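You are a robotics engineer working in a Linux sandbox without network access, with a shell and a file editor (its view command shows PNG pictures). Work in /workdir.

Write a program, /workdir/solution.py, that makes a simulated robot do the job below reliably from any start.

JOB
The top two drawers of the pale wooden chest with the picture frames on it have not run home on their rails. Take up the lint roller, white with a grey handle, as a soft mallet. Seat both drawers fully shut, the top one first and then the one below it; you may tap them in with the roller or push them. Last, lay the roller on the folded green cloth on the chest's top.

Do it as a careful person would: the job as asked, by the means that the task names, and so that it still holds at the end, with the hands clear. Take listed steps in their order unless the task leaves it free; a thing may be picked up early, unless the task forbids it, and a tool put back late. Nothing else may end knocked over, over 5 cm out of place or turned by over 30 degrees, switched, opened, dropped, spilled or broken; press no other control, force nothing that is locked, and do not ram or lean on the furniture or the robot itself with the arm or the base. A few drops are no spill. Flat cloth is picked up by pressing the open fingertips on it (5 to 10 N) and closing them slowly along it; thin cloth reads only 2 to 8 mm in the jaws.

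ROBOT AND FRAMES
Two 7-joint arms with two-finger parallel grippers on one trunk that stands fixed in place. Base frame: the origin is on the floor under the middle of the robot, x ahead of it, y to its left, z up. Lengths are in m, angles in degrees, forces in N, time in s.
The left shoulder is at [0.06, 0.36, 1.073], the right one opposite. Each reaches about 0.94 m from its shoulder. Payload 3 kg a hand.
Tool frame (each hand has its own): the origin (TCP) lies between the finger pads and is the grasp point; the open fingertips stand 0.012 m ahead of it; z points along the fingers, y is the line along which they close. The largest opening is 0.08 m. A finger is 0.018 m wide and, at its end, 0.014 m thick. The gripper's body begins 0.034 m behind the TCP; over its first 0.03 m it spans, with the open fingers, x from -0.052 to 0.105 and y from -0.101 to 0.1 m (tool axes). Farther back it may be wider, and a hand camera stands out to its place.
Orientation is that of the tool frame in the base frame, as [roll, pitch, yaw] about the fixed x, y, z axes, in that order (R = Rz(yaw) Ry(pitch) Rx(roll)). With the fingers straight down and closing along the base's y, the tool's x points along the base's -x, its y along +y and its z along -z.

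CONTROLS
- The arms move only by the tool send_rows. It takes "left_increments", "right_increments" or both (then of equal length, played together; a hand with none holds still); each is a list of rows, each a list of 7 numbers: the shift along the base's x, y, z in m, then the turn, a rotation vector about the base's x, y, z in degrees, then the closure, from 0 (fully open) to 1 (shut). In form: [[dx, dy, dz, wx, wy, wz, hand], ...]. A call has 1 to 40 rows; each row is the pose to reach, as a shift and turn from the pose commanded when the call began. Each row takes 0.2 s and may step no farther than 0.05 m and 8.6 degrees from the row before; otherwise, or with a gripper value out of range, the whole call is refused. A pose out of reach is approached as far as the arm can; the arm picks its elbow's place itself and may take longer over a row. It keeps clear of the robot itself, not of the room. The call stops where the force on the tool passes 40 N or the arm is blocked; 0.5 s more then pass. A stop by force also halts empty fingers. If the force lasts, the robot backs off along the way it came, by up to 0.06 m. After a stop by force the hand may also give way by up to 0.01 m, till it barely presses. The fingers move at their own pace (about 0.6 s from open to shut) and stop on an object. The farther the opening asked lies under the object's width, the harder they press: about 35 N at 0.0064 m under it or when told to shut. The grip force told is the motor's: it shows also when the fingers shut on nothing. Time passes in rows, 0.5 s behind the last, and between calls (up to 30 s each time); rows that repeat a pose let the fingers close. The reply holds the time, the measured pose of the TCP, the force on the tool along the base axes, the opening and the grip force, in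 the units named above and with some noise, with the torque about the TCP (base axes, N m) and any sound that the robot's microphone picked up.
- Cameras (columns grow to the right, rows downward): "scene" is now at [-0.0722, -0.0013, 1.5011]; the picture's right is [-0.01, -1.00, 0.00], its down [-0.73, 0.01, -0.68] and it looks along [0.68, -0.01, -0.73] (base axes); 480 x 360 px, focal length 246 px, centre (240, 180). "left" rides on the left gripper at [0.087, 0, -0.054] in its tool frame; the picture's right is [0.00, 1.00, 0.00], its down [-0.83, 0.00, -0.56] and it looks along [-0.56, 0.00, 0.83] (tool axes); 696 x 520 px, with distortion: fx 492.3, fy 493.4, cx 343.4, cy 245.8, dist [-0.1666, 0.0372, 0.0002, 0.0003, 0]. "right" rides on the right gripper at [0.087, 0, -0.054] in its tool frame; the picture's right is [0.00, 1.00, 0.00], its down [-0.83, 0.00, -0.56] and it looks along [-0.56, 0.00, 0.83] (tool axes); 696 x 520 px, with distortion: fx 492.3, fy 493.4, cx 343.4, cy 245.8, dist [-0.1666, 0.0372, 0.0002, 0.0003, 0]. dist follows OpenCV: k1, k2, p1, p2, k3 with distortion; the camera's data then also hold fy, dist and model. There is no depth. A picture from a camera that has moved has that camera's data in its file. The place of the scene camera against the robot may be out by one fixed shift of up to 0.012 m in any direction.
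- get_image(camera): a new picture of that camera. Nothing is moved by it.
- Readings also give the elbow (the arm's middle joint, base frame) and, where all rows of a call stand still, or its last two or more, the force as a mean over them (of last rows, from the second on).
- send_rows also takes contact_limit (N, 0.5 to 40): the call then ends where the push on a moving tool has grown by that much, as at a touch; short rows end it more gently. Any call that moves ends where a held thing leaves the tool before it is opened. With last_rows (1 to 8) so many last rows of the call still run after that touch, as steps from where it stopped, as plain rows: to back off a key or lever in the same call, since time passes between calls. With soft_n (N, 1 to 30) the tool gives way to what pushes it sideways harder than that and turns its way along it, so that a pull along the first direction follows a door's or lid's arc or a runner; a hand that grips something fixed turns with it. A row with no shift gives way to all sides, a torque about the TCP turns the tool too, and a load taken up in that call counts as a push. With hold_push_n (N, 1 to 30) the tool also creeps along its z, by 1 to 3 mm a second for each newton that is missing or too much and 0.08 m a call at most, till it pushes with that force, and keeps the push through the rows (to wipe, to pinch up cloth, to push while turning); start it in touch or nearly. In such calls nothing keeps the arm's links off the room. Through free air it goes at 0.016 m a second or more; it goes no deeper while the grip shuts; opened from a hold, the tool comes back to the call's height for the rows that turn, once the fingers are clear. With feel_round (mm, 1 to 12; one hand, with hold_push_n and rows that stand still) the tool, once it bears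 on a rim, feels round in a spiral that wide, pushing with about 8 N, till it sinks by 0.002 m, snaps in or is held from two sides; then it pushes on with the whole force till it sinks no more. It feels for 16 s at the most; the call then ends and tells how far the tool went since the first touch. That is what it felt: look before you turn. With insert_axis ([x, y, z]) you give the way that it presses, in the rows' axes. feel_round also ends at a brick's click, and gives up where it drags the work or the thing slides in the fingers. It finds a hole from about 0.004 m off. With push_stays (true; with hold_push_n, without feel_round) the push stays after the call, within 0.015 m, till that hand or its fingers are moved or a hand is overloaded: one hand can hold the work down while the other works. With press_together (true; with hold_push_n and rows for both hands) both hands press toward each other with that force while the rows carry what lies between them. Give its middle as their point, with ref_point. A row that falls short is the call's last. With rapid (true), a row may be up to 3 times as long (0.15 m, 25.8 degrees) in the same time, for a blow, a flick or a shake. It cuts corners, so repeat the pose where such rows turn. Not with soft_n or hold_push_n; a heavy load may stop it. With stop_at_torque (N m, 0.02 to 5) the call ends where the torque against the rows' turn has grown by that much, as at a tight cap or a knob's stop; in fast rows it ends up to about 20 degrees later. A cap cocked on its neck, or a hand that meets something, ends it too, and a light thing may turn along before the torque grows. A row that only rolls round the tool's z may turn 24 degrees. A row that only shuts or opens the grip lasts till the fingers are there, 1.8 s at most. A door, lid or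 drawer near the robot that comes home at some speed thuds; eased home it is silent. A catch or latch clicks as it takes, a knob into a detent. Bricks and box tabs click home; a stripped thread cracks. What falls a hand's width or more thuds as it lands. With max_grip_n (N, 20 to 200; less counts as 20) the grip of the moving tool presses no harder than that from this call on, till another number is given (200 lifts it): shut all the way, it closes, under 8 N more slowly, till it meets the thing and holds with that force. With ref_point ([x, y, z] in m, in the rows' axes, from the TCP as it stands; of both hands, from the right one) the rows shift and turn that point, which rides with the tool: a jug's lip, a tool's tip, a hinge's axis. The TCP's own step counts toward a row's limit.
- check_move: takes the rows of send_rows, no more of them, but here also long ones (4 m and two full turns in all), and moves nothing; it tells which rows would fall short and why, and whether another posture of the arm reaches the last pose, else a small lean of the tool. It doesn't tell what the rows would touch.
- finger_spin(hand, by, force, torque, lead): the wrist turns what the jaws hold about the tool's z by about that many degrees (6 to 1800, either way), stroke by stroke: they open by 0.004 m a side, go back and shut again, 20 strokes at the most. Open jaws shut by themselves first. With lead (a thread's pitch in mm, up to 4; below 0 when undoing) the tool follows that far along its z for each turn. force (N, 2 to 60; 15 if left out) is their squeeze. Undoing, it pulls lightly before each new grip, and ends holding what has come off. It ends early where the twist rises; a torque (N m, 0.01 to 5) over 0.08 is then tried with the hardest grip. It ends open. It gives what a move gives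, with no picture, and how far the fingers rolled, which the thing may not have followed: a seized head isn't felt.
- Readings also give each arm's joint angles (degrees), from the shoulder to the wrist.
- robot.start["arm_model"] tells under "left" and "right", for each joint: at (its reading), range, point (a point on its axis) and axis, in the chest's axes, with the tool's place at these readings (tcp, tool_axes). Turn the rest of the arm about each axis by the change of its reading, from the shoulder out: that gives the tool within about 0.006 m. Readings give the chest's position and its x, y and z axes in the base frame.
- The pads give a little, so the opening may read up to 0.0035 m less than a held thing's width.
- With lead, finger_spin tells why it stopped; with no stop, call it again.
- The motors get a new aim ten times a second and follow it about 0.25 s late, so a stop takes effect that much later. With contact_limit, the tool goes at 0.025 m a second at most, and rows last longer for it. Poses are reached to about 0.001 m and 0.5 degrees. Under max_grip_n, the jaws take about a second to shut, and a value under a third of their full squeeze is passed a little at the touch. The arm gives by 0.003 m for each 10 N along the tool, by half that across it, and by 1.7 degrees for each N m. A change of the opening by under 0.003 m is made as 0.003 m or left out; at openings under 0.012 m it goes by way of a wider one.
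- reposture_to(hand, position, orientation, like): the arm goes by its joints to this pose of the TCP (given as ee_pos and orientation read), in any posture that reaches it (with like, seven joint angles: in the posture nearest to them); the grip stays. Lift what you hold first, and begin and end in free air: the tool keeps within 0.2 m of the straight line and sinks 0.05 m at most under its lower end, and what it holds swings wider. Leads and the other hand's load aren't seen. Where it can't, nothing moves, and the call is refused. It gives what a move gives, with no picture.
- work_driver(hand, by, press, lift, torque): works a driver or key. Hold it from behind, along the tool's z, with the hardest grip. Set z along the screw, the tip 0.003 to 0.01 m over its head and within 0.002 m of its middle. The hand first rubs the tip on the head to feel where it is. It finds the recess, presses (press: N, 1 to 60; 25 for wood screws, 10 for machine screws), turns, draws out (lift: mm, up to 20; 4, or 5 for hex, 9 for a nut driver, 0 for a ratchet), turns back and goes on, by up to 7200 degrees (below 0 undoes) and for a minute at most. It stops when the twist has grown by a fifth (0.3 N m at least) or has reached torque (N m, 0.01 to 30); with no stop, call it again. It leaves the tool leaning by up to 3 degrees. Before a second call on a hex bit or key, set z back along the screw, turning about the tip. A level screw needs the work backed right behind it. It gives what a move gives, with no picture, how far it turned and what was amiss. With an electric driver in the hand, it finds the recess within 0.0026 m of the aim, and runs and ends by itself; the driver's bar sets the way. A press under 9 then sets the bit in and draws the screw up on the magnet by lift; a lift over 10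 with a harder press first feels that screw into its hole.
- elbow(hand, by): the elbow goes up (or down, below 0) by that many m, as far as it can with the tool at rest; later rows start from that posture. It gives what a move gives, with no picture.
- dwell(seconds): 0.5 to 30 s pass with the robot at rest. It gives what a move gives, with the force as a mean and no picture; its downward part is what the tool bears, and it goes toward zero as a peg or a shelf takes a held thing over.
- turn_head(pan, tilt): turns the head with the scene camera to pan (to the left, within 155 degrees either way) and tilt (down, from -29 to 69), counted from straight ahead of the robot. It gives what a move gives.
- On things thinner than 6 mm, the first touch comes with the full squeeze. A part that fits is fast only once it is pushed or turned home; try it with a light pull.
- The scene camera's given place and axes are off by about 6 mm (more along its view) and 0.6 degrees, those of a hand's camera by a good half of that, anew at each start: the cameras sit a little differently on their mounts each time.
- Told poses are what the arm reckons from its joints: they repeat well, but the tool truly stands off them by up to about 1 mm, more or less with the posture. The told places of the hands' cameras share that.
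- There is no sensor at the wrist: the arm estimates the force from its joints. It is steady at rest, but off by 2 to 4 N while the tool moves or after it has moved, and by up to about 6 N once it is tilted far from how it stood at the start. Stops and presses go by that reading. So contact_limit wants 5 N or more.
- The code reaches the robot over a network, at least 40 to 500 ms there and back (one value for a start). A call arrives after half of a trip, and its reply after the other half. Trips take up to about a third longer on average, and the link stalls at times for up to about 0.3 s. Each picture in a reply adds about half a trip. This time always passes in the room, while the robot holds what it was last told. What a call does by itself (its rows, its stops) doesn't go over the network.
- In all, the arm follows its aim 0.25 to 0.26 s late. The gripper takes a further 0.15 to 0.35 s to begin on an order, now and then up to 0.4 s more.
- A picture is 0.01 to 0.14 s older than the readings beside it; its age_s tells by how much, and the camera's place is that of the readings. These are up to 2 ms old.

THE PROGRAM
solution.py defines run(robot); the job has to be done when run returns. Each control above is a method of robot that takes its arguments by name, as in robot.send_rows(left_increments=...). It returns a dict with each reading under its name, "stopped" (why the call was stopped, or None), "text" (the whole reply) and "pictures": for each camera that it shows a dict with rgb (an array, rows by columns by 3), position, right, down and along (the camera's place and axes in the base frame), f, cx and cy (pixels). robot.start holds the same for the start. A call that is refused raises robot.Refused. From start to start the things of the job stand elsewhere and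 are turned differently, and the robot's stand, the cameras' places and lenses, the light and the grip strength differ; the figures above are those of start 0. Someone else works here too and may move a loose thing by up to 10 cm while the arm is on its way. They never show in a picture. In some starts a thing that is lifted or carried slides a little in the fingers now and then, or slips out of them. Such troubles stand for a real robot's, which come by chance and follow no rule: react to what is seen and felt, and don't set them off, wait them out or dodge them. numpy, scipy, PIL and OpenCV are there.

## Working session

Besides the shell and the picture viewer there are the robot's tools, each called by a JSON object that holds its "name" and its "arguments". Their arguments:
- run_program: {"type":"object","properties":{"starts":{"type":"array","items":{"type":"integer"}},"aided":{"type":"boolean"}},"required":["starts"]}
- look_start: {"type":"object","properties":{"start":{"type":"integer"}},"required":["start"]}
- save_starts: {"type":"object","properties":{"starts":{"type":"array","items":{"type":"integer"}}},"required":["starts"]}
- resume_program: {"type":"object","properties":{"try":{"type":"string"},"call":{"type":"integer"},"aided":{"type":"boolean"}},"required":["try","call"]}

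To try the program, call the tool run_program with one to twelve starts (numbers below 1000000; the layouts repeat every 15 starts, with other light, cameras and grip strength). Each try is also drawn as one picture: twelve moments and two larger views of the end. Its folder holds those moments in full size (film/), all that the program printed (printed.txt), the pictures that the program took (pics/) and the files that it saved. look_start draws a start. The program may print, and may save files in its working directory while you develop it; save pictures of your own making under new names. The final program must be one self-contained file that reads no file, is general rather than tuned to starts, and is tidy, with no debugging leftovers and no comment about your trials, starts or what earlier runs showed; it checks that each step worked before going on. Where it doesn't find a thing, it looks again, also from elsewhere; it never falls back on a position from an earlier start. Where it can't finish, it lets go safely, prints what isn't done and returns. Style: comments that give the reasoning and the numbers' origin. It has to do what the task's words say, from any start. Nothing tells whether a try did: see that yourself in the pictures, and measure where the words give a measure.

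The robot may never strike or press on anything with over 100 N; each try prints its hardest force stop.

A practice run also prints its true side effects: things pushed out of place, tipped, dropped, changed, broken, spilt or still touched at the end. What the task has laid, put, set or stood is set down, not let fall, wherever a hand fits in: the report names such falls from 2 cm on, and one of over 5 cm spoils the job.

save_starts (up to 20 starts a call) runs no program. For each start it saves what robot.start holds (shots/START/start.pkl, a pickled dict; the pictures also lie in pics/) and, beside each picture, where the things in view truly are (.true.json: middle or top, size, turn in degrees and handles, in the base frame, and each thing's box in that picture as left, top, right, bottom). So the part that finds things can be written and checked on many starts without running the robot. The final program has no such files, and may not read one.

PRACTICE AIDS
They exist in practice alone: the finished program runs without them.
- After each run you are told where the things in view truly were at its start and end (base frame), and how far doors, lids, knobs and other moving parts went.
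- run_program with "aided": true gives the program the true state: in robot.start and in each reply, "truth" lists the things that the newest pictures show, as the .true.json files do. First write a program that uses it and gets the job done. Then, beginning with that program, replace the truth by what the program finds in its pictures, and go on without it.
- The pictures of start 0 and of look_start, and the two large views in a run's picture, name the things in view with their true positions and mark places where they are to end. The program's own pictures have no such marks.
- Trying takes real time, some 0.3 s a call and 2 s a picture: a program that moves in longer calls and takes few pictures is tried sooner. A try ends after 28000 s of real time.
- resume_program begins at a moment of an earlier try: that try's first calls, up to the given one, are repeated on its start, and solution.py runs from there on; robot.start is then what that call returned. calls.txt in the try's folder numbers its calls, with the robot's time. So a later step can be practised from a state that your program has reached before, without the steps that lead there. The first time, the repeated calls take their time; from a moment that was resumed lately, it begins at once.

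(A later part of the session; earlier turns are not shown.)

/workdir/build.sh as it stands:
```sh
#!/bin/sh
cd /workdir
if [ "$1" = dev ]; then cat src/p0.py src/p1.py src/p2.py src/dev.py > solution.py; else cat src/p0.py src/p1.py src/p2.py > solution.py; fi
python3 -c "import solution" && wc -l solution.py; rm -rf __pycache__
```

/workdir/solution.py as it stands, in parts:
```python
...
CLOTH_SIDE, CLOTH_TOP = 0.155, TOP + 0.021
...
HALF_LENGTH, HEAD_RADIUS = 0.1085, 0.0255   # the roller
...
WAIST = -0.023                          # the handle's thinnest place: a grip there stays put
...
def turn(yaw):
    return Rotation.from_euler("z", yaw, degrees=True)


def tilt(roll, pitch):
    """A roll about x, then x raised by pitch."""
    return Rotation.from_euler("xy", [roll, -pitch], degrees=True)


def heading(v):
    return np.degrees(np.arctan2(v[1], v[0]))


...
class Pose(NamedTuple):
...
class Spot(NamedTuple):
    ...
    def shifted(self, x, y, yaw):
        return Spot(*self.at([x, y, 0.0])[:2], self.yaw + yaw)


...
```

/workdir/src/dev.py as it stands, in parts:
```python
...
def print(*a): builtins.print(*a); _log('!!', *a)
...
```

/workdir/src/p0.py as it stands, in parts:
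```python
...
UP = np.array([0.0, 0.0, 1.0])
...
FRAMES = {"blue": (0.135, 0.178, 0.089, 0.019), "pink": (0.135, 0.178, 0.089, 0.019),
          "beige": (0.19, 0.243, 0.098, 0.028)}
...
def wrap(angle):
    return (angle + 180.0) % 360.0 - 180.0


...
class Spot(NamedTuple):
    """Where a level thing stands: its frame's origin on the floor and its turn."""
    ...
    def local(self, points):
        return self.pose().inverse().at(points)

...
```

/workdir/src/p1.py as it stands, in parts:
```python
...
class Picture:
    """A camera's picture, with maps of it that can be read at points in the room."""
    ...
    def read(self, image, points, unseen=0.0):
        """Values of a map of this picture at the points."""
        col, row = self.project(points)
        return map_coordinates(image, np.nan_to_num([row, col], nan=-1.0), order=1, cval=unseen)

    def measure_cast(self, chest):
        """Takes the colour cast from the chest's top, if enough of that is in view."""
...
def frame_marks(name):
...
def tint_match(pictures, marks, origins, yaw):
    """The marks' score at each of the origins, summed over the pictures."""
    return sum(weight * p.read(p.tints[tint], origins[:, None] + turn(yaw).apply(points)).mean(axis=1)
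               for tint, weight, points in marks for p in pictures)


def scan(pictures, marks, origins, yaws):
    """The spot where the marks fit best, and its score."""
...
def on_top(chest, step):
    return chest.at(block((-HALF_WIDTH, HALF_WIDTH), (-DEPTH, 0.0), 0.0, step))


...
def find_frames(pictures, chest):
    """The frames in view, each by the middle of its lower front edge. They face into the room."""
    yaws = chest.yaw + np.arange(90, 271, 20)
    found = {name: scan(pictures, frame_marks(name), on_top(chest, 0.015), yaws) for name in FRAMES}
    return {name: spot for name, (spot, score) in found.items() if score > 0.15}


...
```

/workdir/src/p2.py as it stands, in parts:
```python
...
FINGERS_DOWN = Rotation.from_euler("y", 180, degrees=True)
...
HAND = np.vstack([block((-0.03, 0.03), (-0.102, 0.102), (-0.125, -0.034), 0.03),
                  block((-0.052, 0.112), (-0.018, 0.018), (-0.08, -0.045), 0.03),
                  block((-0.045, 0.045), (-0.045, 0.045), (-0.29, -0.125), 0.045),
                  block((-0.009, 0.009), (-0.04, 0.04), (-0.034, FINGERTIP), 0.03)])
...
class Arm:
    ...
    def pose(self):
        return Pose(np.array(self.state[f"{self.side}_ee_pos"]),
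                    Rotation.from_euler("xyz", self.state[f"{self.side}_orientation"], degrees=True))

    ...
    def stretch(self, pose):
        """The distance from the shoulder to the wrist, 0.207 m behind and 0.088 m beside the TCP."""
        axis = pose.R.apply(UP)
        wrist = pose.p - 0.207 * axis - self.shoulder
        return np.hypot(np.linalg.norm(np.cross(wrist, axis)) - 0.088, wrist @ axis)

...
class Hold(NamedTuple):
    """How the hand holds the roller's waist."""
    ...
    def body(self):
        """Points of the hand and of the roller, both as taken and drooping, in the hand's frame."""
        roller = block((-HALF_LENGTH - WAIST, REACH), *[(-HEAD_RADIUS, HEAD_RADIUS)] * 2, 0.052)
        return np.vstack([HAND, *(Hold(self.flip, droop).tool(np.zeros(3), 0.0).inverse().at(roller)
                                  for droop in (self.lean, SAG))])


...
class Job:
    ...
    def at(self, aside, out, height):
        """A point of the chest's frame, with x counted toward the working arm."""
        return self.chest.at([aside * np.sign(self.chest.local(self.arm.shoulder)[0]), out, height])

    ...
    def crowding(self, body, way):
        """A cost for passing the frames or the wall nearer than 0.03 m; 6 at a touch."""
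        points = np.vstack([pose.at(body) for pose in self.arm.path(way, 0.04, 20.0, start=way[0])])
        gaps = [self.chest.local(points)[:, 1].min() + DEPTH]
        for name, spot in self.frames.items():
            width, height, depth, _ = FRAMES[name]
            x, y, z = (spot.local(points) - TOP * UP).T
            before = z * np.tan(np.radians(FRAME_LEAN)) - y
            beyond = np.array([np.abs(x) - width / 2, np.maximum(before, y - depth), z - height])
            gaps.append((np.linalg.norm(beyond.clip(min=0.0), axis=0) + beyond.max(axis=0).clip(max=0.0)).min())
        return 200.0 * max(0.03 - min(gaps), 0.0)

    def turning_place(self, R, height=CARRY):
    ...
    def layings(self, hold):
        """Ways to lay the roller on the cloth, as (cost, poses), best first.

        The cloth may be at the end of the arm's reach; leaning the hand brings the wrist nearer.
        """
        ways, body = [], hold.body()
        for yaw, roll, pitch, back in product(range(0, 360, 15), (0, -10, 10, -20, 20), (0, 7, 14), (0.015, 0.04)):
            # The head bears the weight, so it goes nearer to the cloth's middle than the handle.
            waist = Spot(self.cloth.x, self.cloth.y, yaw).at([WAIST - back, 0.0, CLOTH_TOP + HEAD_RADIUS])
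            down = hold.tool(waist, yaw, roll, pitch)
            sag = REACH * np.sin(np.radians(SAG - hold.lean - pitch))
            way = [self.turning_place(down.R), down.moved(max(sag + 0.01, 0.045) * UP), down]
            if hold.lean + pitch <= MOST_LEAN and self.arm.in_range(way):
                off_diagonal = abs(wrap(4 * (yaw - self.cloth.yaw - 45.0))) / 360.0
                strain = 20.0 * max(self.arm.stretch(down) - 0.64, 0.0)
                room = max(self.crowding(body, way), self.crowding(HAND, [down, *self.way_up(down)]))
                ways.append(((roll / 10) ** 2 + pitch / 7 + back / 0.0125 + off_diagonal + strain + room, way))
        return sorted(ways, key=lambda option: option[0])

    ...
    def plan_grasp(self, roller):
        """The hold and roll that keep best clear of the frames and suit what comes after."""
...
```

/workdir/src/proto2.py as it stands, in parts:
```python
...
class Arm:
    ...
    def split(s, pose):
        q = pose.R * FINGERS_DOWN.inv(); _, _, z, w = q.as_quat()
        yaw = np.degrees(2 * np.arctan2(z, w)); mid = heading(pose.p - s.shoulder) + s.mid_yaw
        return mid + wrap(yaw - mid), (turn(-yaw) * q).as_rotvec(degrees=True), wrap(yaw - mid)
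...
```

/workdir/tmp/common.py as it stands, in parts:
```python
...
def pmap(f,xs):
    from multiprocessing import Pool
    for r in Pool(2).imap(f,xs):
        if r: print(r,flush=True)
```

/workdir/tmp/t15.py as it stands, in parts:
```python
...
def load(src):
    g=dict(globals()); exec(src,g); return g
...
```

```bash
cd /workdir/tmp; cat common.py; cat > t16.py <<'E'
from common import *
import re
for d in sorted(glob.glob('../runs/011*')+glob.glob('../runs/012*')+glob.glob('../runs/022*'),key=lambda d:int(d.split('start')[-1])%15):
    s=int(d.split('start')[-1]); L=open(d+'/log.txt').read()
    sp=lambda m: Spot(*map(float,m))
    chest=sp(re.findall(r'fit_chest -> \[\S+ S\((\S+),(\S+),(\S+)\)',L)[-1])
    o=[]
    for l in re.findall(r'find_frames.*',L):
        F={m[0]:sp(m[1:]) for m in re.findall(r'(\w+):S\(([^,]+),([^,]+),([^)]+)\)',l)}
        o.append(' '.join((f'{k[:2]}{chest.local(F[k].pose().p)[0]*100:.0f},{chest.local(F[k].pose().p)[1]*100:.0f},{wrap(F[k].yaw-chest.yaw-180):.0f}' if k in F else k[:2]+'--') for k in FRAMES))
    print(s%15,s,' | '.join(o[:3]))
E
python3 t16.py
```

```text
import sys,time,pickle,glob; sys.path.insert(0,'/workdir/tmp')
from lib import load
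exec(open('/workdir/src/p0.py').read()+open('/workdir/src/p1.py').read())
np.set_printoptions(linewidth=200,suppress=True,precision=3)
def truechest(T):
    t=T['top chest drawer']; n=unit(np.array(t['axis'])); o=np.array(t['handles'][0])-n*(t['now']+.031); return Spot(o[0],o[1],heading(n)-90)
def spot(t): return Spot(*t['centre'][:2],t['yaw'])
def err(g,t,mod=360): return (*np.round(t.local([g.x,g.y,0])[:2]*1000).astype(int).tolist(),round(float((g.yaw-t.yaw+mod/2)%mod-mod/2),1))
def pmap(f,xs):
    from multiprocessing import Pool
    for r in Pool(2).imap(f,xs):
        if r: print(r,flush=True)
0 105 bl-5,-14,40 pi18,-10,47 be6,-33,35 | bl-5,-14,41 pi18,-10,47 be6,-33,35
1 31 bl-5,-10,50 pi19,-8,48 be5,-28,32 | bl-5,-10,33 pi19,-8,48 be6,-29,39 | bl-4,-10,31 pi19,-8,48 be5,-28,32
1 106 bl-3,-11,40 pi20,-7,51 be8,-29,33 | bl-3,-11,41 pi20,-7,51 be9,-29,32 | bl-3,-11,40 pi20,-7,49 be8,-29,34
1 121 bl-2,-11,40 pi21,-9,52 be8,-29,34 | bl-2,-11,40 pi21,-9,53 be8,-29,35
2 32 bl-2,-18,41 pi20,-15,47 be7,-37,40 | bl-3,-18,41 pi20,-15,48 be7,-38,53
2 107 bl-3,-18,41 pi20,-15,50 be6,-36,46 | bl-3,-18,41 pi19,-14,49 be6,-36,47
2 122 bl-3,-18,41 pi19,-14,47 be6,-38,44 | bl-3,-18,41 pi19,-14,47 be6,-37,43
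3 33 bl-5,-8,42 pi18,-5,48 be5,-27,42 | bl-5,-8,42 pi18,-5,49 be5,-27,31 | bl-5,-8,42 pi18,-5,48 be5,-27,32
3 108 bl-2,-9,41 pi20,-6,51 be9,-28,36 | bl-2,-9,41 pi20,-6,52 be9,-28,34 | bl-2,-9,41 pi20,-6,51 be8,-28,36
3 123 bl-3,-9,41 pi20,-6,51 be7,-29,48 | bl-3,-9,39 pi20,-6,51 be7,-29,48
4 34 bl-3,-9,42 pi18,-9,70 be7,-29,43 | bl-3,-9,41 pi18,-9,70 be7,-29,43
4 109 bl-3,-9,40 pi19,-6,51 be7,-28,43 | bl-3,-9,40 pi19,-6,50 be7,-28,43
5 35 bl-2,-7,55 pi20,-2,47 be7,-26,45 | bl-2,-7,51 pi20,-2,47 be7,-26,45
5 110 bl-1,-9,37 pi22,-6,48 be9,-27,31 | bl-1,-9,38 pi22,-6,48 be9,-27,32
5 125 bl-2,-9,42 pi21,-5,51 be9,-27,32 | bl-2,-9,43 pi21,-5,51 be9,-27,33
6 36 bl-3,-17,42 pi19,-14,50 be7,-36,41 | bl-3,-17,42 pi19,-14,50 be7,-36,40 | bl-3,-17,42 pi19,-14,49 be7,-36,41
6 111 bl-3,-18,43 pi19,-15,50 be8,-37,37 | bl-3,-18,43 pi19,-15,49 be8,-37,37 | bl-3,-18,43 pi20,-15,49 be8,-37,38
6 126 bl-1,-17,42 pi21,-14,47 be-25,-7,22 | bl-1,-17,42 pi21,-14,46 be25,-6,-99 | bl-1,-16,41 pi21,-14,47 be-27,-5,-67
7 37 bl-3,-9,41 pi19,-5,50 be7,-28,41 | bl-3,-9,42 pi19,-5,50 be7,-28,41 | bl-3,-9,42 pi19,-6,51 be7,-28,41
7 112 bl-3,-9,42 pi19,-6,50 be8,-28,34 | bl-3,-9,42 pi19,-6,51 be8,-28,33 | bl-3,-9,42 pi19,-6,51 be8,-28,34
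7 127 bl-3,-10,38 pi19,-6,54 be19,-6,-88 | bl-3,-10,38 pi19,-6,54 be19,-4,-70 | bl-3,-10,36 pi19,-6,53 be19,-5,-75
8 38 bl-3,-18,41 pi21,-17,45 be7,-39,51 | bl-3,-18,41 pi21,-17,46 be7,-39,53 | bl-3,-18,41 pi21,-17,43 be7,-38,52
8 113 bl-4,-20,42 pi19,-17,52 be6,-40,44 | bl-4,-20,41 pi19,-17,53 be6,-40,44
8 128 bl-3,-20,40 pi19,-17,48 be8,-39,32 | bl-3,-19,40 pi19,-17,48 be7,-39,34 | bl-3,-19,40 pi19,-17,48 be8,-39,32
9 114 bl-6,-14,42 pi16,-10,51 be5,-33,34 | bl-6,-14,42 pi16,-10,51 be5,-32,29
9 129 bl-7,-14,42 pi16,-10,50 be4,-32,31 | bl-7,-14,41 pi16,-10,50 be4,-32,32 | bl-7,-14,42 pi16,-10,50 be4,-32,32
10 40 bl-2,-10,40 pi20,-7,50 be7,-30,52 | bl-2,-10,41 pi20,-7,50 be7,-30,52 | bl-2,-10,40 pi20,-7,50 be7,-30,52
10 130 bl-2,-10,41 pi21,-7,47 be9,-29,34 | bl-2,-10,41 pi21,-7,49 be8,-29,41 | bl-2,-10,40 pi21,-7,50 be9,-29,35
11 41 bl-3,-19,42 pi19,-16,49 be7,-38,48 | bl-3,-19,42 pi19,-16,48 be6,-38,44
11 116 bl-3,-20,41 pi20,-17,49 be7,-37,42 | bl-3,-20,41 pi20,-17,49 be7,-37,41
12 42 bl-3,-19,42 pi20,-15,53 be7,-38,54 | bl-3,-19,44 pi20,-15,53 be7,-39,59 | bl-3,-19,45 pi20,-15,52 be7,-38,56
12 132 bl-3,-18,43 pi19,-15,52 be6,-37,58 | bl-3,-18,43 pi20,-15,50 be6,-37,59
13 43 bl-6,-14,41 pi16,-10,50 be5,-33,34 | bl-6,-14,40 pi16,-10,50 be4,-32,35
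13 133 bl-6,-14,42 pi16,-10,48 be5,-33,34 | bl-6,-14,42 pi16,-10,47 be5,-33,35
14 119 bl-3,-19,42 pi19,-15,48 be7,-39,54 | bl-3,-19,42 pi19,-15,50 be7,-39,53
14 134 bl-3,-19,42 pi19,-15,50 be7,-37,44 | bl-3,-19,42 pi19,-15,50 be6,-37,44
```

```bash
cd /workdir/tmp; cat > t17.py <<'E'
from common import *
import re
def job(d):
    s=int(d.split('start')[-1]); L=open(d+'/log.txt').read()
    sp=lambda m: Spot(*map(float,m))
    chest=sp(re.findall(r'fit_chest -> \[\S+ S\((\S+),(\S+),(\S+)\)',L)[-1])
    P=pickle.load(open(d+'/pics.pkl','rb'))
    k=[i for i,p in enumerate(P) if p[0]=='scene'][0]
    pics=[Picture(P[i][1]) for i in (k-2,k-1,k)]
    for p in pics: p.measure_cast(chest)
    yaws=chest.yaw+np.arange(90,271,20)
    o=[]
    for name in FRAMES:
        g,sc=scan(pics,frame_marks(name),on_top(chest,.015),yaws)
        per=[tint_match([p],frame_marks(name),np.array([[g.x,g.y,0]]),g.yaw)[0] for p in pics]
        l=chest.local(g.pose().p)
        o.append(f'{name[:2]} {l[0]*100:.0f},{l[1]*100:.0f} {sc:.2f} {np.round(per,2)}')
    return f'{s%15} {s} '+' | '.join(o)
pmap(job,sorted([d for d in glob.glob('../runs/012*')+glob.glob('../runs/022*')],key=lambda d:int(d.split('start')[-1])%15))
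E
python3 t17.py
```

```text
0 105 bl -5,-14 2.54 [0.94 0.85 0.76] | pi 18,-10 1.33 [0.11 0.62 0.6 ] | be 6,-33 0.75 [0.31 0.26 0.18]
1 106 bl -3,-11 2.49 [0.86 0.94 0.69] | pi 20,-7 1.19 [0.07 0.67 0.45] | be 8,-29 1.47 [0.49 0.5  0.48]
1 121 bl -2,-11 1.93 [0.76 0.71 0.45] | pi 20,-8 1.24 [0.06 0.61 0.56] | be 8,-29 0.41 [ 0.39  0.07 -0.05]
2 107 bl -3,-18 2.17 [0.7  0.86 0.61] | pi 19,-15 1.43 [0.07 0.76 0.59] | be 6,-36 0.99 [0.19 0.54 0.26]
2 122 bl -3,-18 2.12 [0.9  0.82 0.4 ] | pi 19,-14 1.49 [0.08 0.77 0.64] | be 6,-38 0.84 [0.29 0.54 0.01]
3 108 bl -2,-9 2.12 [0.79 0.94 0.39] | pi 20,-6 1.14 [0.09 0.68 0.37] | be 9,-28 1.33 [0.5  0.54 0.3 ]
3 123 bl -3,-9 1.94 [0.63 0.69 0.62] | pi 20,-6 1.39 [0.08 0.74 0.56] | be 7,-29 1.00 [0.29 0.44 0.27]
4 109 bl -3,-9 2.44 [0.82 0.94 0.69] | pi 19,-6 1.33 [0.06 0.73 0.54] | be 7,-28 1.57 [0.39 0.72 0.46]
5 110 bl -1,-9 2.21 [0.63 0.77 0.81] | pi 22,-6 1.41 [0.03 0.71 0.67] | be 9,-27 1.44 [0.48 0.53 0.43]
5 125 bl -2,-9 2.21 [0.76 0.78 0.67] | pi 21,-5 1.23 [0.05 0.61 0.56] | be 9,-27 1.41 [0.52 0.45 0.44]
6 111 bl -3,-18 2.22 [0.95 0.83 0.45] | pi 19,-15 1.23 [0.14 0.75 0.34] | be 7,-38 1.00 [0.3  0.56 0.13]
6 126 bl -1,-17 1.93 [0.75 0.62 0.56] | pi 21,-14 1.39 [0.06 0.7  0.63] | be -25,-7 0.25 [-0.06  0.27  0.05]
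7 112 bl -3,-9 2.06 [0.84 0.87 0.35] | pi 19,-6 1.16 [0.06 0.71 0.39] | be 8,-28 1.34 [0.53 0.55 0.26]
7 127 bl -3,-10 1.79 [0.68 0.59 0.53] | pi 19,-6 1.14 [0.06 0.6  0.48] | be 18,-5 0.45 [ 0.43 -0.22  0.24]
8 113 bl -4,-20 2.24 [0.94 0.79 0.51] | pi 19,-17 1.43 [0.12 0.71 0.61] | be 6,-40 0.81 [0.25 0.36 0.19]
8 128 bl -3,-20 2.30 [0.95 0.74 0.6 ] | pi 19,-17 1.33 [0.1  0.7  0.53] | be 8,-39 1.18 [0.29 0.51 0.39]
9 114 bl -6,-14 2.14 [0.73 0.85 0.56] | pi 16,-10 1.42 [0.13 0.65 0.64] | be 5,-33 1.25 [0.38 0.56 0.31]
9 129 bl -7,-14 2.28 [0.68 0.85 0.75] | pi 16,-10 1.44 [0.1  0.7  0.64] | be 4,-32 1.22 [0.2  0.56 0.45]
10 130 bl -2,-10 1.91 [0.72 0.71 0.47] | pi 21,-7 0.98 [0.01 0.61 0.35] | be 9,-29 1.17 [0.48 0.52 0.16]
11 116 bl -3,-20 2.06 [0.72 0.8  0.54] | pi 20,-17 1.55 [0.19 0.71 0.65] | be 7,-37 1.08 [0.17 0.63 0.27]
12 132 bl -3,-18 2.20 [0.93 0.61 0.65] | pi 19,-15 1.16 [0.18 0.57 0.41] | be 6,-37 0.97 [0.21 0.34 0.41]
13 133 bl -6,-14 1.91 [0.82 0.76 0.33] | pi 16,-10 1.37 [0.16 0.64 0.57] | be 5,-33 0.53 [0.3  0.23 0.  ]
14 119 bl -3,-19 2.47 [0.91 0.85 0.71] | pi 19,-15 1.51 [0.19 0.71 0.61] | be 7,-39 1.26 [0.28 0.62 0.36]
14 134 bl -3,-19 2.07 [0.86 0.76 0.45] | pi 19,-16 1.45 [0.28 0.72 0.45] | be 6,-37 0.29 [0.16 0.03 0.11]
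```

```bash
cd /workdir; cp solution.py tmp/solution_024.py; cp src/p2.py tmp/p2_024.py; cp src/p1.py tmp/p1_024.py; python3 - <<'E'
def rep(p,old,new):
    s=open(p).read(); assert s.count(old)==1,old; open(p,'w').write(s.replace(old,new))
rep('src/p1.py',"""    return {name: spot for name, (spot, score) in found.items() if score > 0.15}
""","""    # A frame scores about 0.4 or more in each of three pictures; other pale things stay under 0.5 in all.
    return {name: spot for name, (spot, score) in found.items() if score > 0.5}
""")
rep('src/p2.py',"""        return 200.0 * max(0.03 - min(gaps), 0.0)
""","""        return 200.0 * sum(max(0.03 - gap, 0.0) for gap in gaps)
""")
rep('src/p2.py',"""        ways, body = [], hold.body()
        for yaw, roll, pitch, back in product(range(0, 360, 15), (0, -10, 10, -20, 20), (0, 7, 14), (0.015, 0.04)):
            # The head bears the weight, so it goes nearer to the cloth's middle than the handle.
""","""        ways, body = [], hold.body()
        backs = (0.015, 0.028, 0.04)    # the head bears the weight, so it goes toward the cloth's middle
        for yaw, roll, pitch, back in product(range(0, 360, 15), (0, -10, 10, -20, 20), (0, 7, 14), backs):
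""")
rep('src/p2.py',"""pitch / 7 + back / 0.0125 + off_diagonal""","""pitch / 7 + (back / 0.02) ** 2 + off_diagonal""")
E
./build.sh; awk 'length>120 {print FILENAME": "FNR": "length}' solution.py
cd tmp; cat > t18.py <<'E'
from common import *
import re,types,sys
def load(src):
    g=dict(globals()); exec(src,g); return g
G={'old':load(open('p2_024.py').read()),'new':load(open('/workdir/src/p2.py').read())}
def job(d):
    s=int(d.split('start')[-1]); L=open(d+'/log.txt').read()
    st=pickle.load(open(f'/workdir/shots/{s%15}/start.pkl','rb'))
    o=[]
    for k,g in G.items():
        J=g['Job'](types.SimpleNamespace(start=st)); J.watcher,J.arm=J.arms; J.arm.reaches=J.arm.in_range
        sp=lambda m: Spot(*map(float,m))
        J.chest=sp(re.findall(r'fit_chest -> \[\S+ S\((\S+),(\S+),(\S+)\)',L)[-1]); J.cloth=sp(re.findall(r'find_cloth -> S\((\S+),(\S+),(\S+)\)',L)[0])
        J.frames={m[0]:sp(m[1:]) for m in re.findall(r'(\w+):S\(([^,]+),([^,]+),([^)]+)\)',re.findall(r'find_frames.*',L)[0])}
        m=re.findall(r'fit_roller -> \[P\(\[(\S+), (\S+), (\S+)\],(\S+)\)',L)[0]
        t=time.process_time(); hold,roll,way=J.plan_grasp(Pose(np.array(m[:3],float),turn(float(m[3])))); t=time.process_time()-t
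        x=f'{k} {tuple(hold)}{roll} {t:.0f}s'
        for lean in (0,20):
            h=g['Hold'](0,lean); W=J.layings(h)
            c,w=W[0]; yaw=heading((w[-1].R*(tilt(0,lean)*g['FINGERS_DOWN']).inv()).apply([1,0,0]))
            back=np.linalg.norm(w[-1].p[:2]-np.array(J.cloth[:2]))+WAIST
            x+=f' cr{J.crowding(h.body(),w):.1f} b{back*1000:.0f} y{wrap(yaw-J.chest.yaw):.0f} st{J.arm.stretch(w[-1]):.2f};'
        o.append(x)
    return f'{s%15} '+' | '.join(o)
D={int(d.split('start')[-1])%15:d for d in sorted(glob.glob('../runs/011*')+glob.glob('../runs/012*'))}
pmap(job,[D[k] for k in sorted(D)])
E
python3 t18.py
```

```text
1057 solution.py
0 old (0, 0)0 4s cr0.0 b15 y15 st0.62; cr0.0 b15 y15 st0.57; | new (0, 0)0 5s cr0.0 b15 y15 st0.62; cr0.0 b15 y15 st0.57;
1 old (0, 0)0 3s cr0.0 b15 y-30 st0.62; cr0.0 b15 y-30 st0.55; | new (0, 0)0 5s cr0.0 b15 y-30 st0.62; cr0.0 b15 y-30 st0.55;
2 old (0, 0)0 3s cr1.6 b40 y-44 st0.66; cr0.3 b40 y-30 st0.58; | new (0, 0)0 4s cr3.3 b28 y-44 st0.67; cr2.8 b15 y-30 st0.60;
3 old (0, 0)0 3s cr0.0 b15 y-30 st0.64; cr0.0 b15 y-30 st0.57; | new (0, 0)0 5s cr0.0 b15 y-30 st0.64; cr0.0 b15 y-30 st0.57;
4 old (0, 0)0 2s cr0.0 b40 y-45 st0.66; cr0.8 b15 y-30 st0.63; | new (0, 0)0 3s cr0.0 b28 y-30 st0.66; cr0.6 b28 y-30 st0.62;
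5 old (0, 0)0 3s cr0.0 b15 y-46 st0.66; cr0.0 b15 y-46 st0.59; | new (0, 0)0 4s cr0.0 b15 y-46 st0.66; cr0.0 b15 y-46 st0.59;
6 old (180, 0)0 2s cr0.0 b15 y-45 st0.68; cr0.0 b15 y-45 st0.66; | new (180, 0)0 2s cr0.0 b15 y-45 st0.68; cr0.0 b15 y-45 st0.66;
7 old (180, 0)0 2s cr0.0 b15 y-75 st0.69; cr0.0 b15 y-45 st0.67; | new (180, 0)0 2s cr0.0 b15 y-75 st0.69; cr0.0 b15 y-45 st0.67;
8 old (0, 0)0 3s cr0.0 b15 y-60 st0.66; cr0.0 b15 y-60 st0.59; | new (0, 0)0 4s cr0.0 b15 y-60 st0.66; cr0.0 b15 y-60 st0.59;
9 old (0, 0)0 4s cr0.0 b15 y-30 st0.59; cr0.0 b15 y-45 st0.52; | new (0, 0)0 6s cr0.0 b15 y60 st0.63; cr0.0 b15 y-45 st0.52;
10 old (0, 0)0 3s cr0.0 b15 y-30 st0.62; cr0.0 b15 y-30 st0.55; | new (0, 0)0 5s cr0.0 b15 y-30 st0.62; cr0.0 b15 y-30 st0.55;
11 old (0, 0)0 3s cr0.0 b15 y-45 st0.63; cr0.0 b15 y-45 st0.55; | new (0, 0)0 5s cr0.0 b15 y-45 st0.63; cr0.0 b15 y-45 st0.55;
12 old (0, 0)0 3s cr0.0 b15 y-30 st0.66; cr0.0 b15 y-30 st0.59; | new (0, 0)0 4s cr0.0 b15 y-30 st0.66; cr0.0 b15 y-30 st0.59;
13 old (0, 0)0 5s cr0.0 b15 y-45 st0.48; cr0.0 b15 y-45 st0.41; | new (0, 0)0 6s cr0.0 b15 y-45 st0.48; cr0.0 b15 y-45 st0.41;
14 old (0, 0)0 3s cr0.0 b15 y-30 st0.66; cr0.7 b15 y-30 st0.62; | new (0, 0)0 3s cr0.0 b28 y-44 st0.68; cr0.7 b15 y-30 st0.62;
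```

```bash
cd /workdir/tmp; cat > t19.py <<'E'
from common import *
import re,types,sys
exec(open('/workdir/src/p2.py').read())
def job(d):
    s=int(d.split('start')[-1]); L=open(d+'/log.txt').read()
    st=pickle.load(open(f'/workdir/shots/{s%15}/start.pkl','rb'))
    J=Job(types.SimpleNamespace(start=st)); J.watcher,J.arm=J.arms; J.arm.reaches=J.arm.in_range
    sp=lambda m: Spot(*map(float,m))
    J.chest=sp(re.findall(r'fit_chest -> \[\S+ S\((\S+),(\S+),(\S+)\)',L)[-1]); J.cloth=sp(re.findall(r'find_cloth -> S\((\S+),(\S+),(\S+)\)',L)[0])
    F=J.frames={m[0]:sp(m[1:]) for m in re.findall(r'(\w+):S\(([^,]+),([^,]+),([^)]+)\)',re.findall(r'find_frames.*',L)[0])}
    _,T=load(s%15)[:2] if False else (None,None)
    x=f'{s} chest{np.round(J.chest,3)} cloth{np.round(J.cloth,3)} loc{np.round(J.chest.local(J.cloth.pose().p)[:2],3)}'
    for lean in (0,20):
        J.frames=F; h=Hold(0,lean); W=J.layings(h)
        for c,w in W[:3]:
            yaw=heading((w[-1].R*(tilt(0,lean)*FINGERS_DOWN).inv()).apply([1,0,0]))
            back=np.linalg.norm(w[-1].p[:2]-np.array(J.cloth[:2]))+WAIST
            J.frames={}; wall=J.crowding(h.body(),w); wh=J.crowding(HAND,w); J.frames=F
            x+=f'\n    lean{lean} c{c:.1f} cr{J.crowding(h.body(),w):.1f} wall{wall:.1f} wall-hand{wh:.1f} b{back*1000:.0f} y{wrap(yaw-J.chest.yaw):.0f} st{J.arm.stretch(w[-1]):.2f} z{np.round(w[-1].R.apply(UP),2)}'
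    return x
pmap(job,['../runs/011_start32','../runs/012_start107','../runs/022_start122'])
E
python3 t19.py
```

```text
32 chest[ 0.692  0.086 45.   ] cloth[ 0.829 -0.33  65.1  ] loc[-0.197 -0.391]
    lean0 c3.8 cr1.1 wall1.1 wall-hand1.1 b15 y-30 st0.64 z[ 0.16 -0.14 -0.98]
    lean0 c3.8 cr0.5 wall0.5 wall-hand0.5 b28 y-30 st0.65 z[ 0.04 -0.17 -0.98]
    lean0 c3.8 cr1.2 wall1.2 wall-hand0.0 b28 y-45 st0.66 z[ 0.  0. -1.]
    lean20 c2.3 cr0.7 wall0.7 wall-hand0.2 b15 y-30 st0.59 z[ 0.37 -0.07 -0.93]
    lean20 c2.3 cr1.7 wall1.7 wall-hand1.7 b15 y-30 st0.60 z[ 0.33  0.09 -0.94]
    lean20 c2.4 cr0.4 wall0.4 wall-hand0.4 b28 y-30 st0.59 z[ 0.33  0.09 -0.94]
107 chest[ 0.693  0.092 44.5  ] cloth[ 0.834 -0.333 61.3  ] loc[-0.197 -0.402]
    lean0 c6.0 cr3.3 wall3.3 wall-hand0.0 b28 y-44 st0.67 z[ 0.  0. -1.]
    lean0 c6.1 cr3.4 wall3.4 wall-hand3.4 b15 y-30 st0.64 z[ 0.16 -0.14 -0.98]
    lean0 c6.1 cr1.6 wall1.6 wall-hand0.0 b40 y-44 st0.66 z[ 0.  0. -1.]
    lean20 c4.4 cr2.8 wall2.8 wall-hand2.5 b15 y-30 st0.60 z[ 0.37 -0.07 -0.93]
    lean20 c4.5 cr1.5 wall1.5 wall-hand1.2 b28 y-30 st0.59 z[ 0.37 -0.07 -0.93]
    lean20 c4.6 cr4.0 wall4.0 wall-hand4.0 b15 y-30 st0.61 z[ 0.33  0.09 -0.94]
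122 chest[ 0.694  0.096 44.9  ] cloth[ 0.809 -0.326 63.2  ] loc[-0.216 -0.38 ]
    lean0 c1.7 cr0.0 wall0.0 wall-hand0.0 b15 y-30 st0.65 z[ 0.04 -0.17 -0.98]
    lean0 c1.8 cr0.9 wall0.9 wall-hand0.9 b15 y-30 st0.66 z[ 0.  0. -1.]
    lean0 c1.9 cr0.8 wall0.8 wall-hand0.0 b15 y-45 st0.66 z[ 0.  0. -1.]
    lean20 c0.6 cr0.0 wall0.0 wall-hand0.0 b15 y-30 st0.58 z[ 0.33  0.09 -0.94]
    lean20 c1.6 cr0.0 wall0.0 wall-hand0.0 b15 y-30 st0.56 z[ 0.44  0.12 -0.89]
    lean20 c1.6 cr0.0 wall0.0 wall-hand0.0 b15 y-30 st0.58 z[ 0.37 -0.07 -0.93]
```

```bash
cd /workdir; python3 - <<'E'
def rep(p,old,new):
    s=open(p).read(); assert s.count(old)==1,old; open(p,'w').write(s.replace(old,new))
rep('src/p2.py',"""        The cloth may be at the end of the arm's reach; leaning the hand brings the wrist nearer.
        \"\"\"
        ways, body = [], hold.body()
        backs = (0.015, 0.028, 0.04)    # the head bears the weight, so it goes toward the cloth's middle
        for yaw, roll, pitch, back in product(range(0, 360, 15), (0, -10, 10, -20, 20), (0, 7, 14), backs):
            waist = Spot(self.cloth.x, self.cloth.y, yaw).at([WAIST - back, 0.0, CLOTH_TOP + HEAD_RADIUS])
""","""        The cloth may be at the end of the arm's reach, where leaning the hand brings the wrist
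        nearer; or by the wall, where the roller goes a little out from the cloth's middle.
        \"\"\"
        ways, body = [], hold.body()
        for yaw, roll, pitch, out in product(range(0, 360, 15), (0, -10, 10, -20, 20), (0, 7, 14), (0.0, 0.018)):
            middle = Spot(self.cloth.x, self.cloth.y, self.chest.yaw).shifted(0.0, out, yaw - self.chest.yaw)
            # The head bears the weight, so the roller lies 0.015 m toward its handle.
            waist = middle.at([WAIST - 0.015, 0.0, CLOTH_TOP + HEAD_RADIUS])
""")
rep('src/p2.py',"""pitch / 7 + (back / 0.02) ** 2 + off_diagonal""","""pitch / 7 + out / 0.012 + off_diagonal""")
E
./build.sh; awk 'length>120 {print FILENAME": "FNR": "length}' solution.py
cd tmp; cat > t18.py <<'E'
from common import *
import re,types,sys
def load(src):
    g=dict(globals()); exec(src,g); return g
G={'old':load(open('p2_024.py').read()),'new':load(open('/workdir/src/p2.py').read())}
def job(d):
    s=int(d.split('start')[-1]); L=open(d+'/log.txt').read()
    st=pickle.load(open(f'/workdir/shots/{s%15}/start.pkl','rb'))
    o=[]
    for k,g in G.items():
        J=g['Job'](types.SimpleNamespace(start=st)); J.watcher,J.arm=J.arms; J.arm.reaches=J.arm.in_range
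        sp=lambda m: Spot(*map(float,m))
        J.chest=sp(re.findall(r'fit_chest -> \[\S+ S\((\S+),(\S+),(\S+)\)',L)[-1]); J.cloth=sp(re.findall(r'find_cloth -> S\((\S+),(\S+),(\S+)\)',L[L.index('> survey'):])[0])
        J.frames={m[0]:sp(m[1:]) for m in re.findall(r'(\w+):S\(([^,]+),([^,]+),([^)]+)\)',re.findall(r'find_frames.*',L)[0])}
        m=re.findall(r'fit_roller -> \[P\(\[(\S+), (\S+), (\S+)\],(\S+)\)',L)[0]
        t=time.process_time(); hold,roll,way=J.plan_grasp(Pose(np.array(m[:3],float),turn(float(m[3])))); t=time.process_time()-t
        x=f'{k} {tuple(hold)}{roll}'
        for lean in (0,20):
            h=g['Hold'](0,lean); W=J.layings(h)
            c,w=W[0]; yaw=heading((w[-1].R*(tilt(0,lean)*g['FINGERS_DOWN']).inv()).apply([1,0,0]))
            off=np.linalg.norm((w[-1].p+turn(yaw).apply([-WAIST,0,0]))[:2]-np.array(J.cloth[:2]))
            x+=f' cr{J.crowding(h.body(),w):.1f} o{off*1000:.0f} y{wrap(yaw-J.chest.yaw):.0f} st{J.arm.stretch(w[-1]):.2f};'
        o.append(x)
    return f'{s%15} '+' | '.join(o)
D={int(d.split('start')[-1])%15:d for d in sorted(glob.glob('../runs/011*')+glob.glob('../runs/012*'))}
pmap(job,[D[k] for k in sorted(D)]+['../runs/022_start122','../runs/011_start32','../runs/022_start133'])
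E
python3 t18.py
```

```text
1059 solution.py
0 old (0, 0)0 cr0.0 o15 y15 st0.62; cr0.0 o15 y15 st0.57; | new (0, 0)0 cr0.0 o15 y15 st0.62; cr0.0 o15 y15 st0.57;
1 old (0, 0)0 cr0.0 o15 y-30 st0.62; cr0.0 o15 y-30 st0.55; | new (0, 0)0 cr0.0 o15 y-30 st0.62; cr0.0 o15 y-30 st0.55;
2 old (0, 0)0 cr2.6 o40 y-44 st0.66; cr1.3 o40 y-30 st0.58; | new (0, 0)0 cr0.8 o29 y-30 st0.64; cr0.2 o29 y-30 st0.59;
3 old (0, 0)0 cr0.0 o15 y-30 st0.65; cr0.0 o15 y-30 st0.57; | new (0, 0)0 cr0.0 o15 y-30 st0.65; cr0.0 o15 y-30 st0.57;
4 old (0, 0)0 cr0.0 o40 y-30 st0.65; cr1.3 o15 y-30 st0.63; | new (0, 0)0 cr0.0 o30 y-45 st0.67; cr0.6 o15 y-30 st0.63;
5 old (0, 0)0 cr0.0 o15 y-46 st0.67; cr0.0 o15 y-46 st0.60; | new (0, 0)0 cr0.0 o15 y-46 st0.67; cr0.0 o15 y-46 st0.60;
6 old (180, 0)0 cr0.0 o15 y-45 st0.68; cr0.0 o15 y-45 st0.66; | new (180, 0)0 cr0.0 o15 y-45 st0.68; cr0.0 o15 y-45 st0.66;
7 old (180, 0)0 cr0.0 o15 y-60 st0.69; cr0.0 o15 y-45 st0.67; | new (180, 0)0 cr0.0 o15 y-60 st0.69; cr0.0 o15 y-45 st0.67;
8 old (0, 0)0 cr0.0 o15 y-60 st0.65; cr0.0 o15 y-60 st0.58; | new (0, 0)0 cr0.0 o15 y-60 st0.65; cr0.0 o15 y-60 st0.58;
9 old (0, 0)0 cr0.0 o15 y-45 st0.61; cr0.0 o15 y-45 st0.53; | new (0, 0)0 cr0.0 o15 y-45 st0.61; cr0.0 o15 y-45 st0.53;
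10 old (0, 0)0 cr0.0 o15 y-30 st0.63; cr0.0 o15 y-30 st0.55; | new (0, 0)0 cr0.0 o15 y-30 st0.63; cr0.0 o15 y-30 st0.55;
11 old (0, 0)0 cr0.0 o15 y-45 st0.63; cr0.0 o15 y-45 st0.56; | new (0, 0)0 cr0.0 o15 y-45 st0.63; cr0.0 o15 y-45 st0.56;
12 old (0, 0)0 cr0.2 o15 y-30 st0.65; cr0.1 o15 y-30 st0.58; | new (0, 0)0 cr0.2 o15 y-30 st0.65; cr0.1 o15 y-30 st0.58;
13 old (0, 0)0 cr0.6 o40 y-45 st0.49; cr0.3 o40 y-30 st0.42; | new (0, 0)0 cr0.6 o31 y-45 st0.50; cr1.5 o31 y-45 st0.42;
14 old (0, 0)0 cr0.0 o40 y-30 st0.67; cr0.9 o15 y-30 st0.62; | new (0, 0)0 cr0.3 o15 y-30 st0.66; cr0.9 o15 y-30 st0.62;
2 old (0, 0)0 cr3.1 o40 y-45 st0.66; cr1.8 o40 y-30 st0.58; | new (0, 0)0 cr1.2 o29 y-30 st0.64; cr0.7 o29 y-30 st0.59;
2 old (0, 0)0 cr0.8 o40 y-45 st0.66; cr0.5 o40 y-30 st0.58; | new (0, 0)0 cr0.7 o29 y-30 st0.67; cr0.0 o29 y-30 st0.60;
13 old (0, 0)0 cr0.1 o40 y-90 st0.50; cr1.6 o15 y-30 st0.44; | new (0, 0)0 cr0.0 o31 y-45 st0.49; cr0.7 o31 y-45 st0.42;
```

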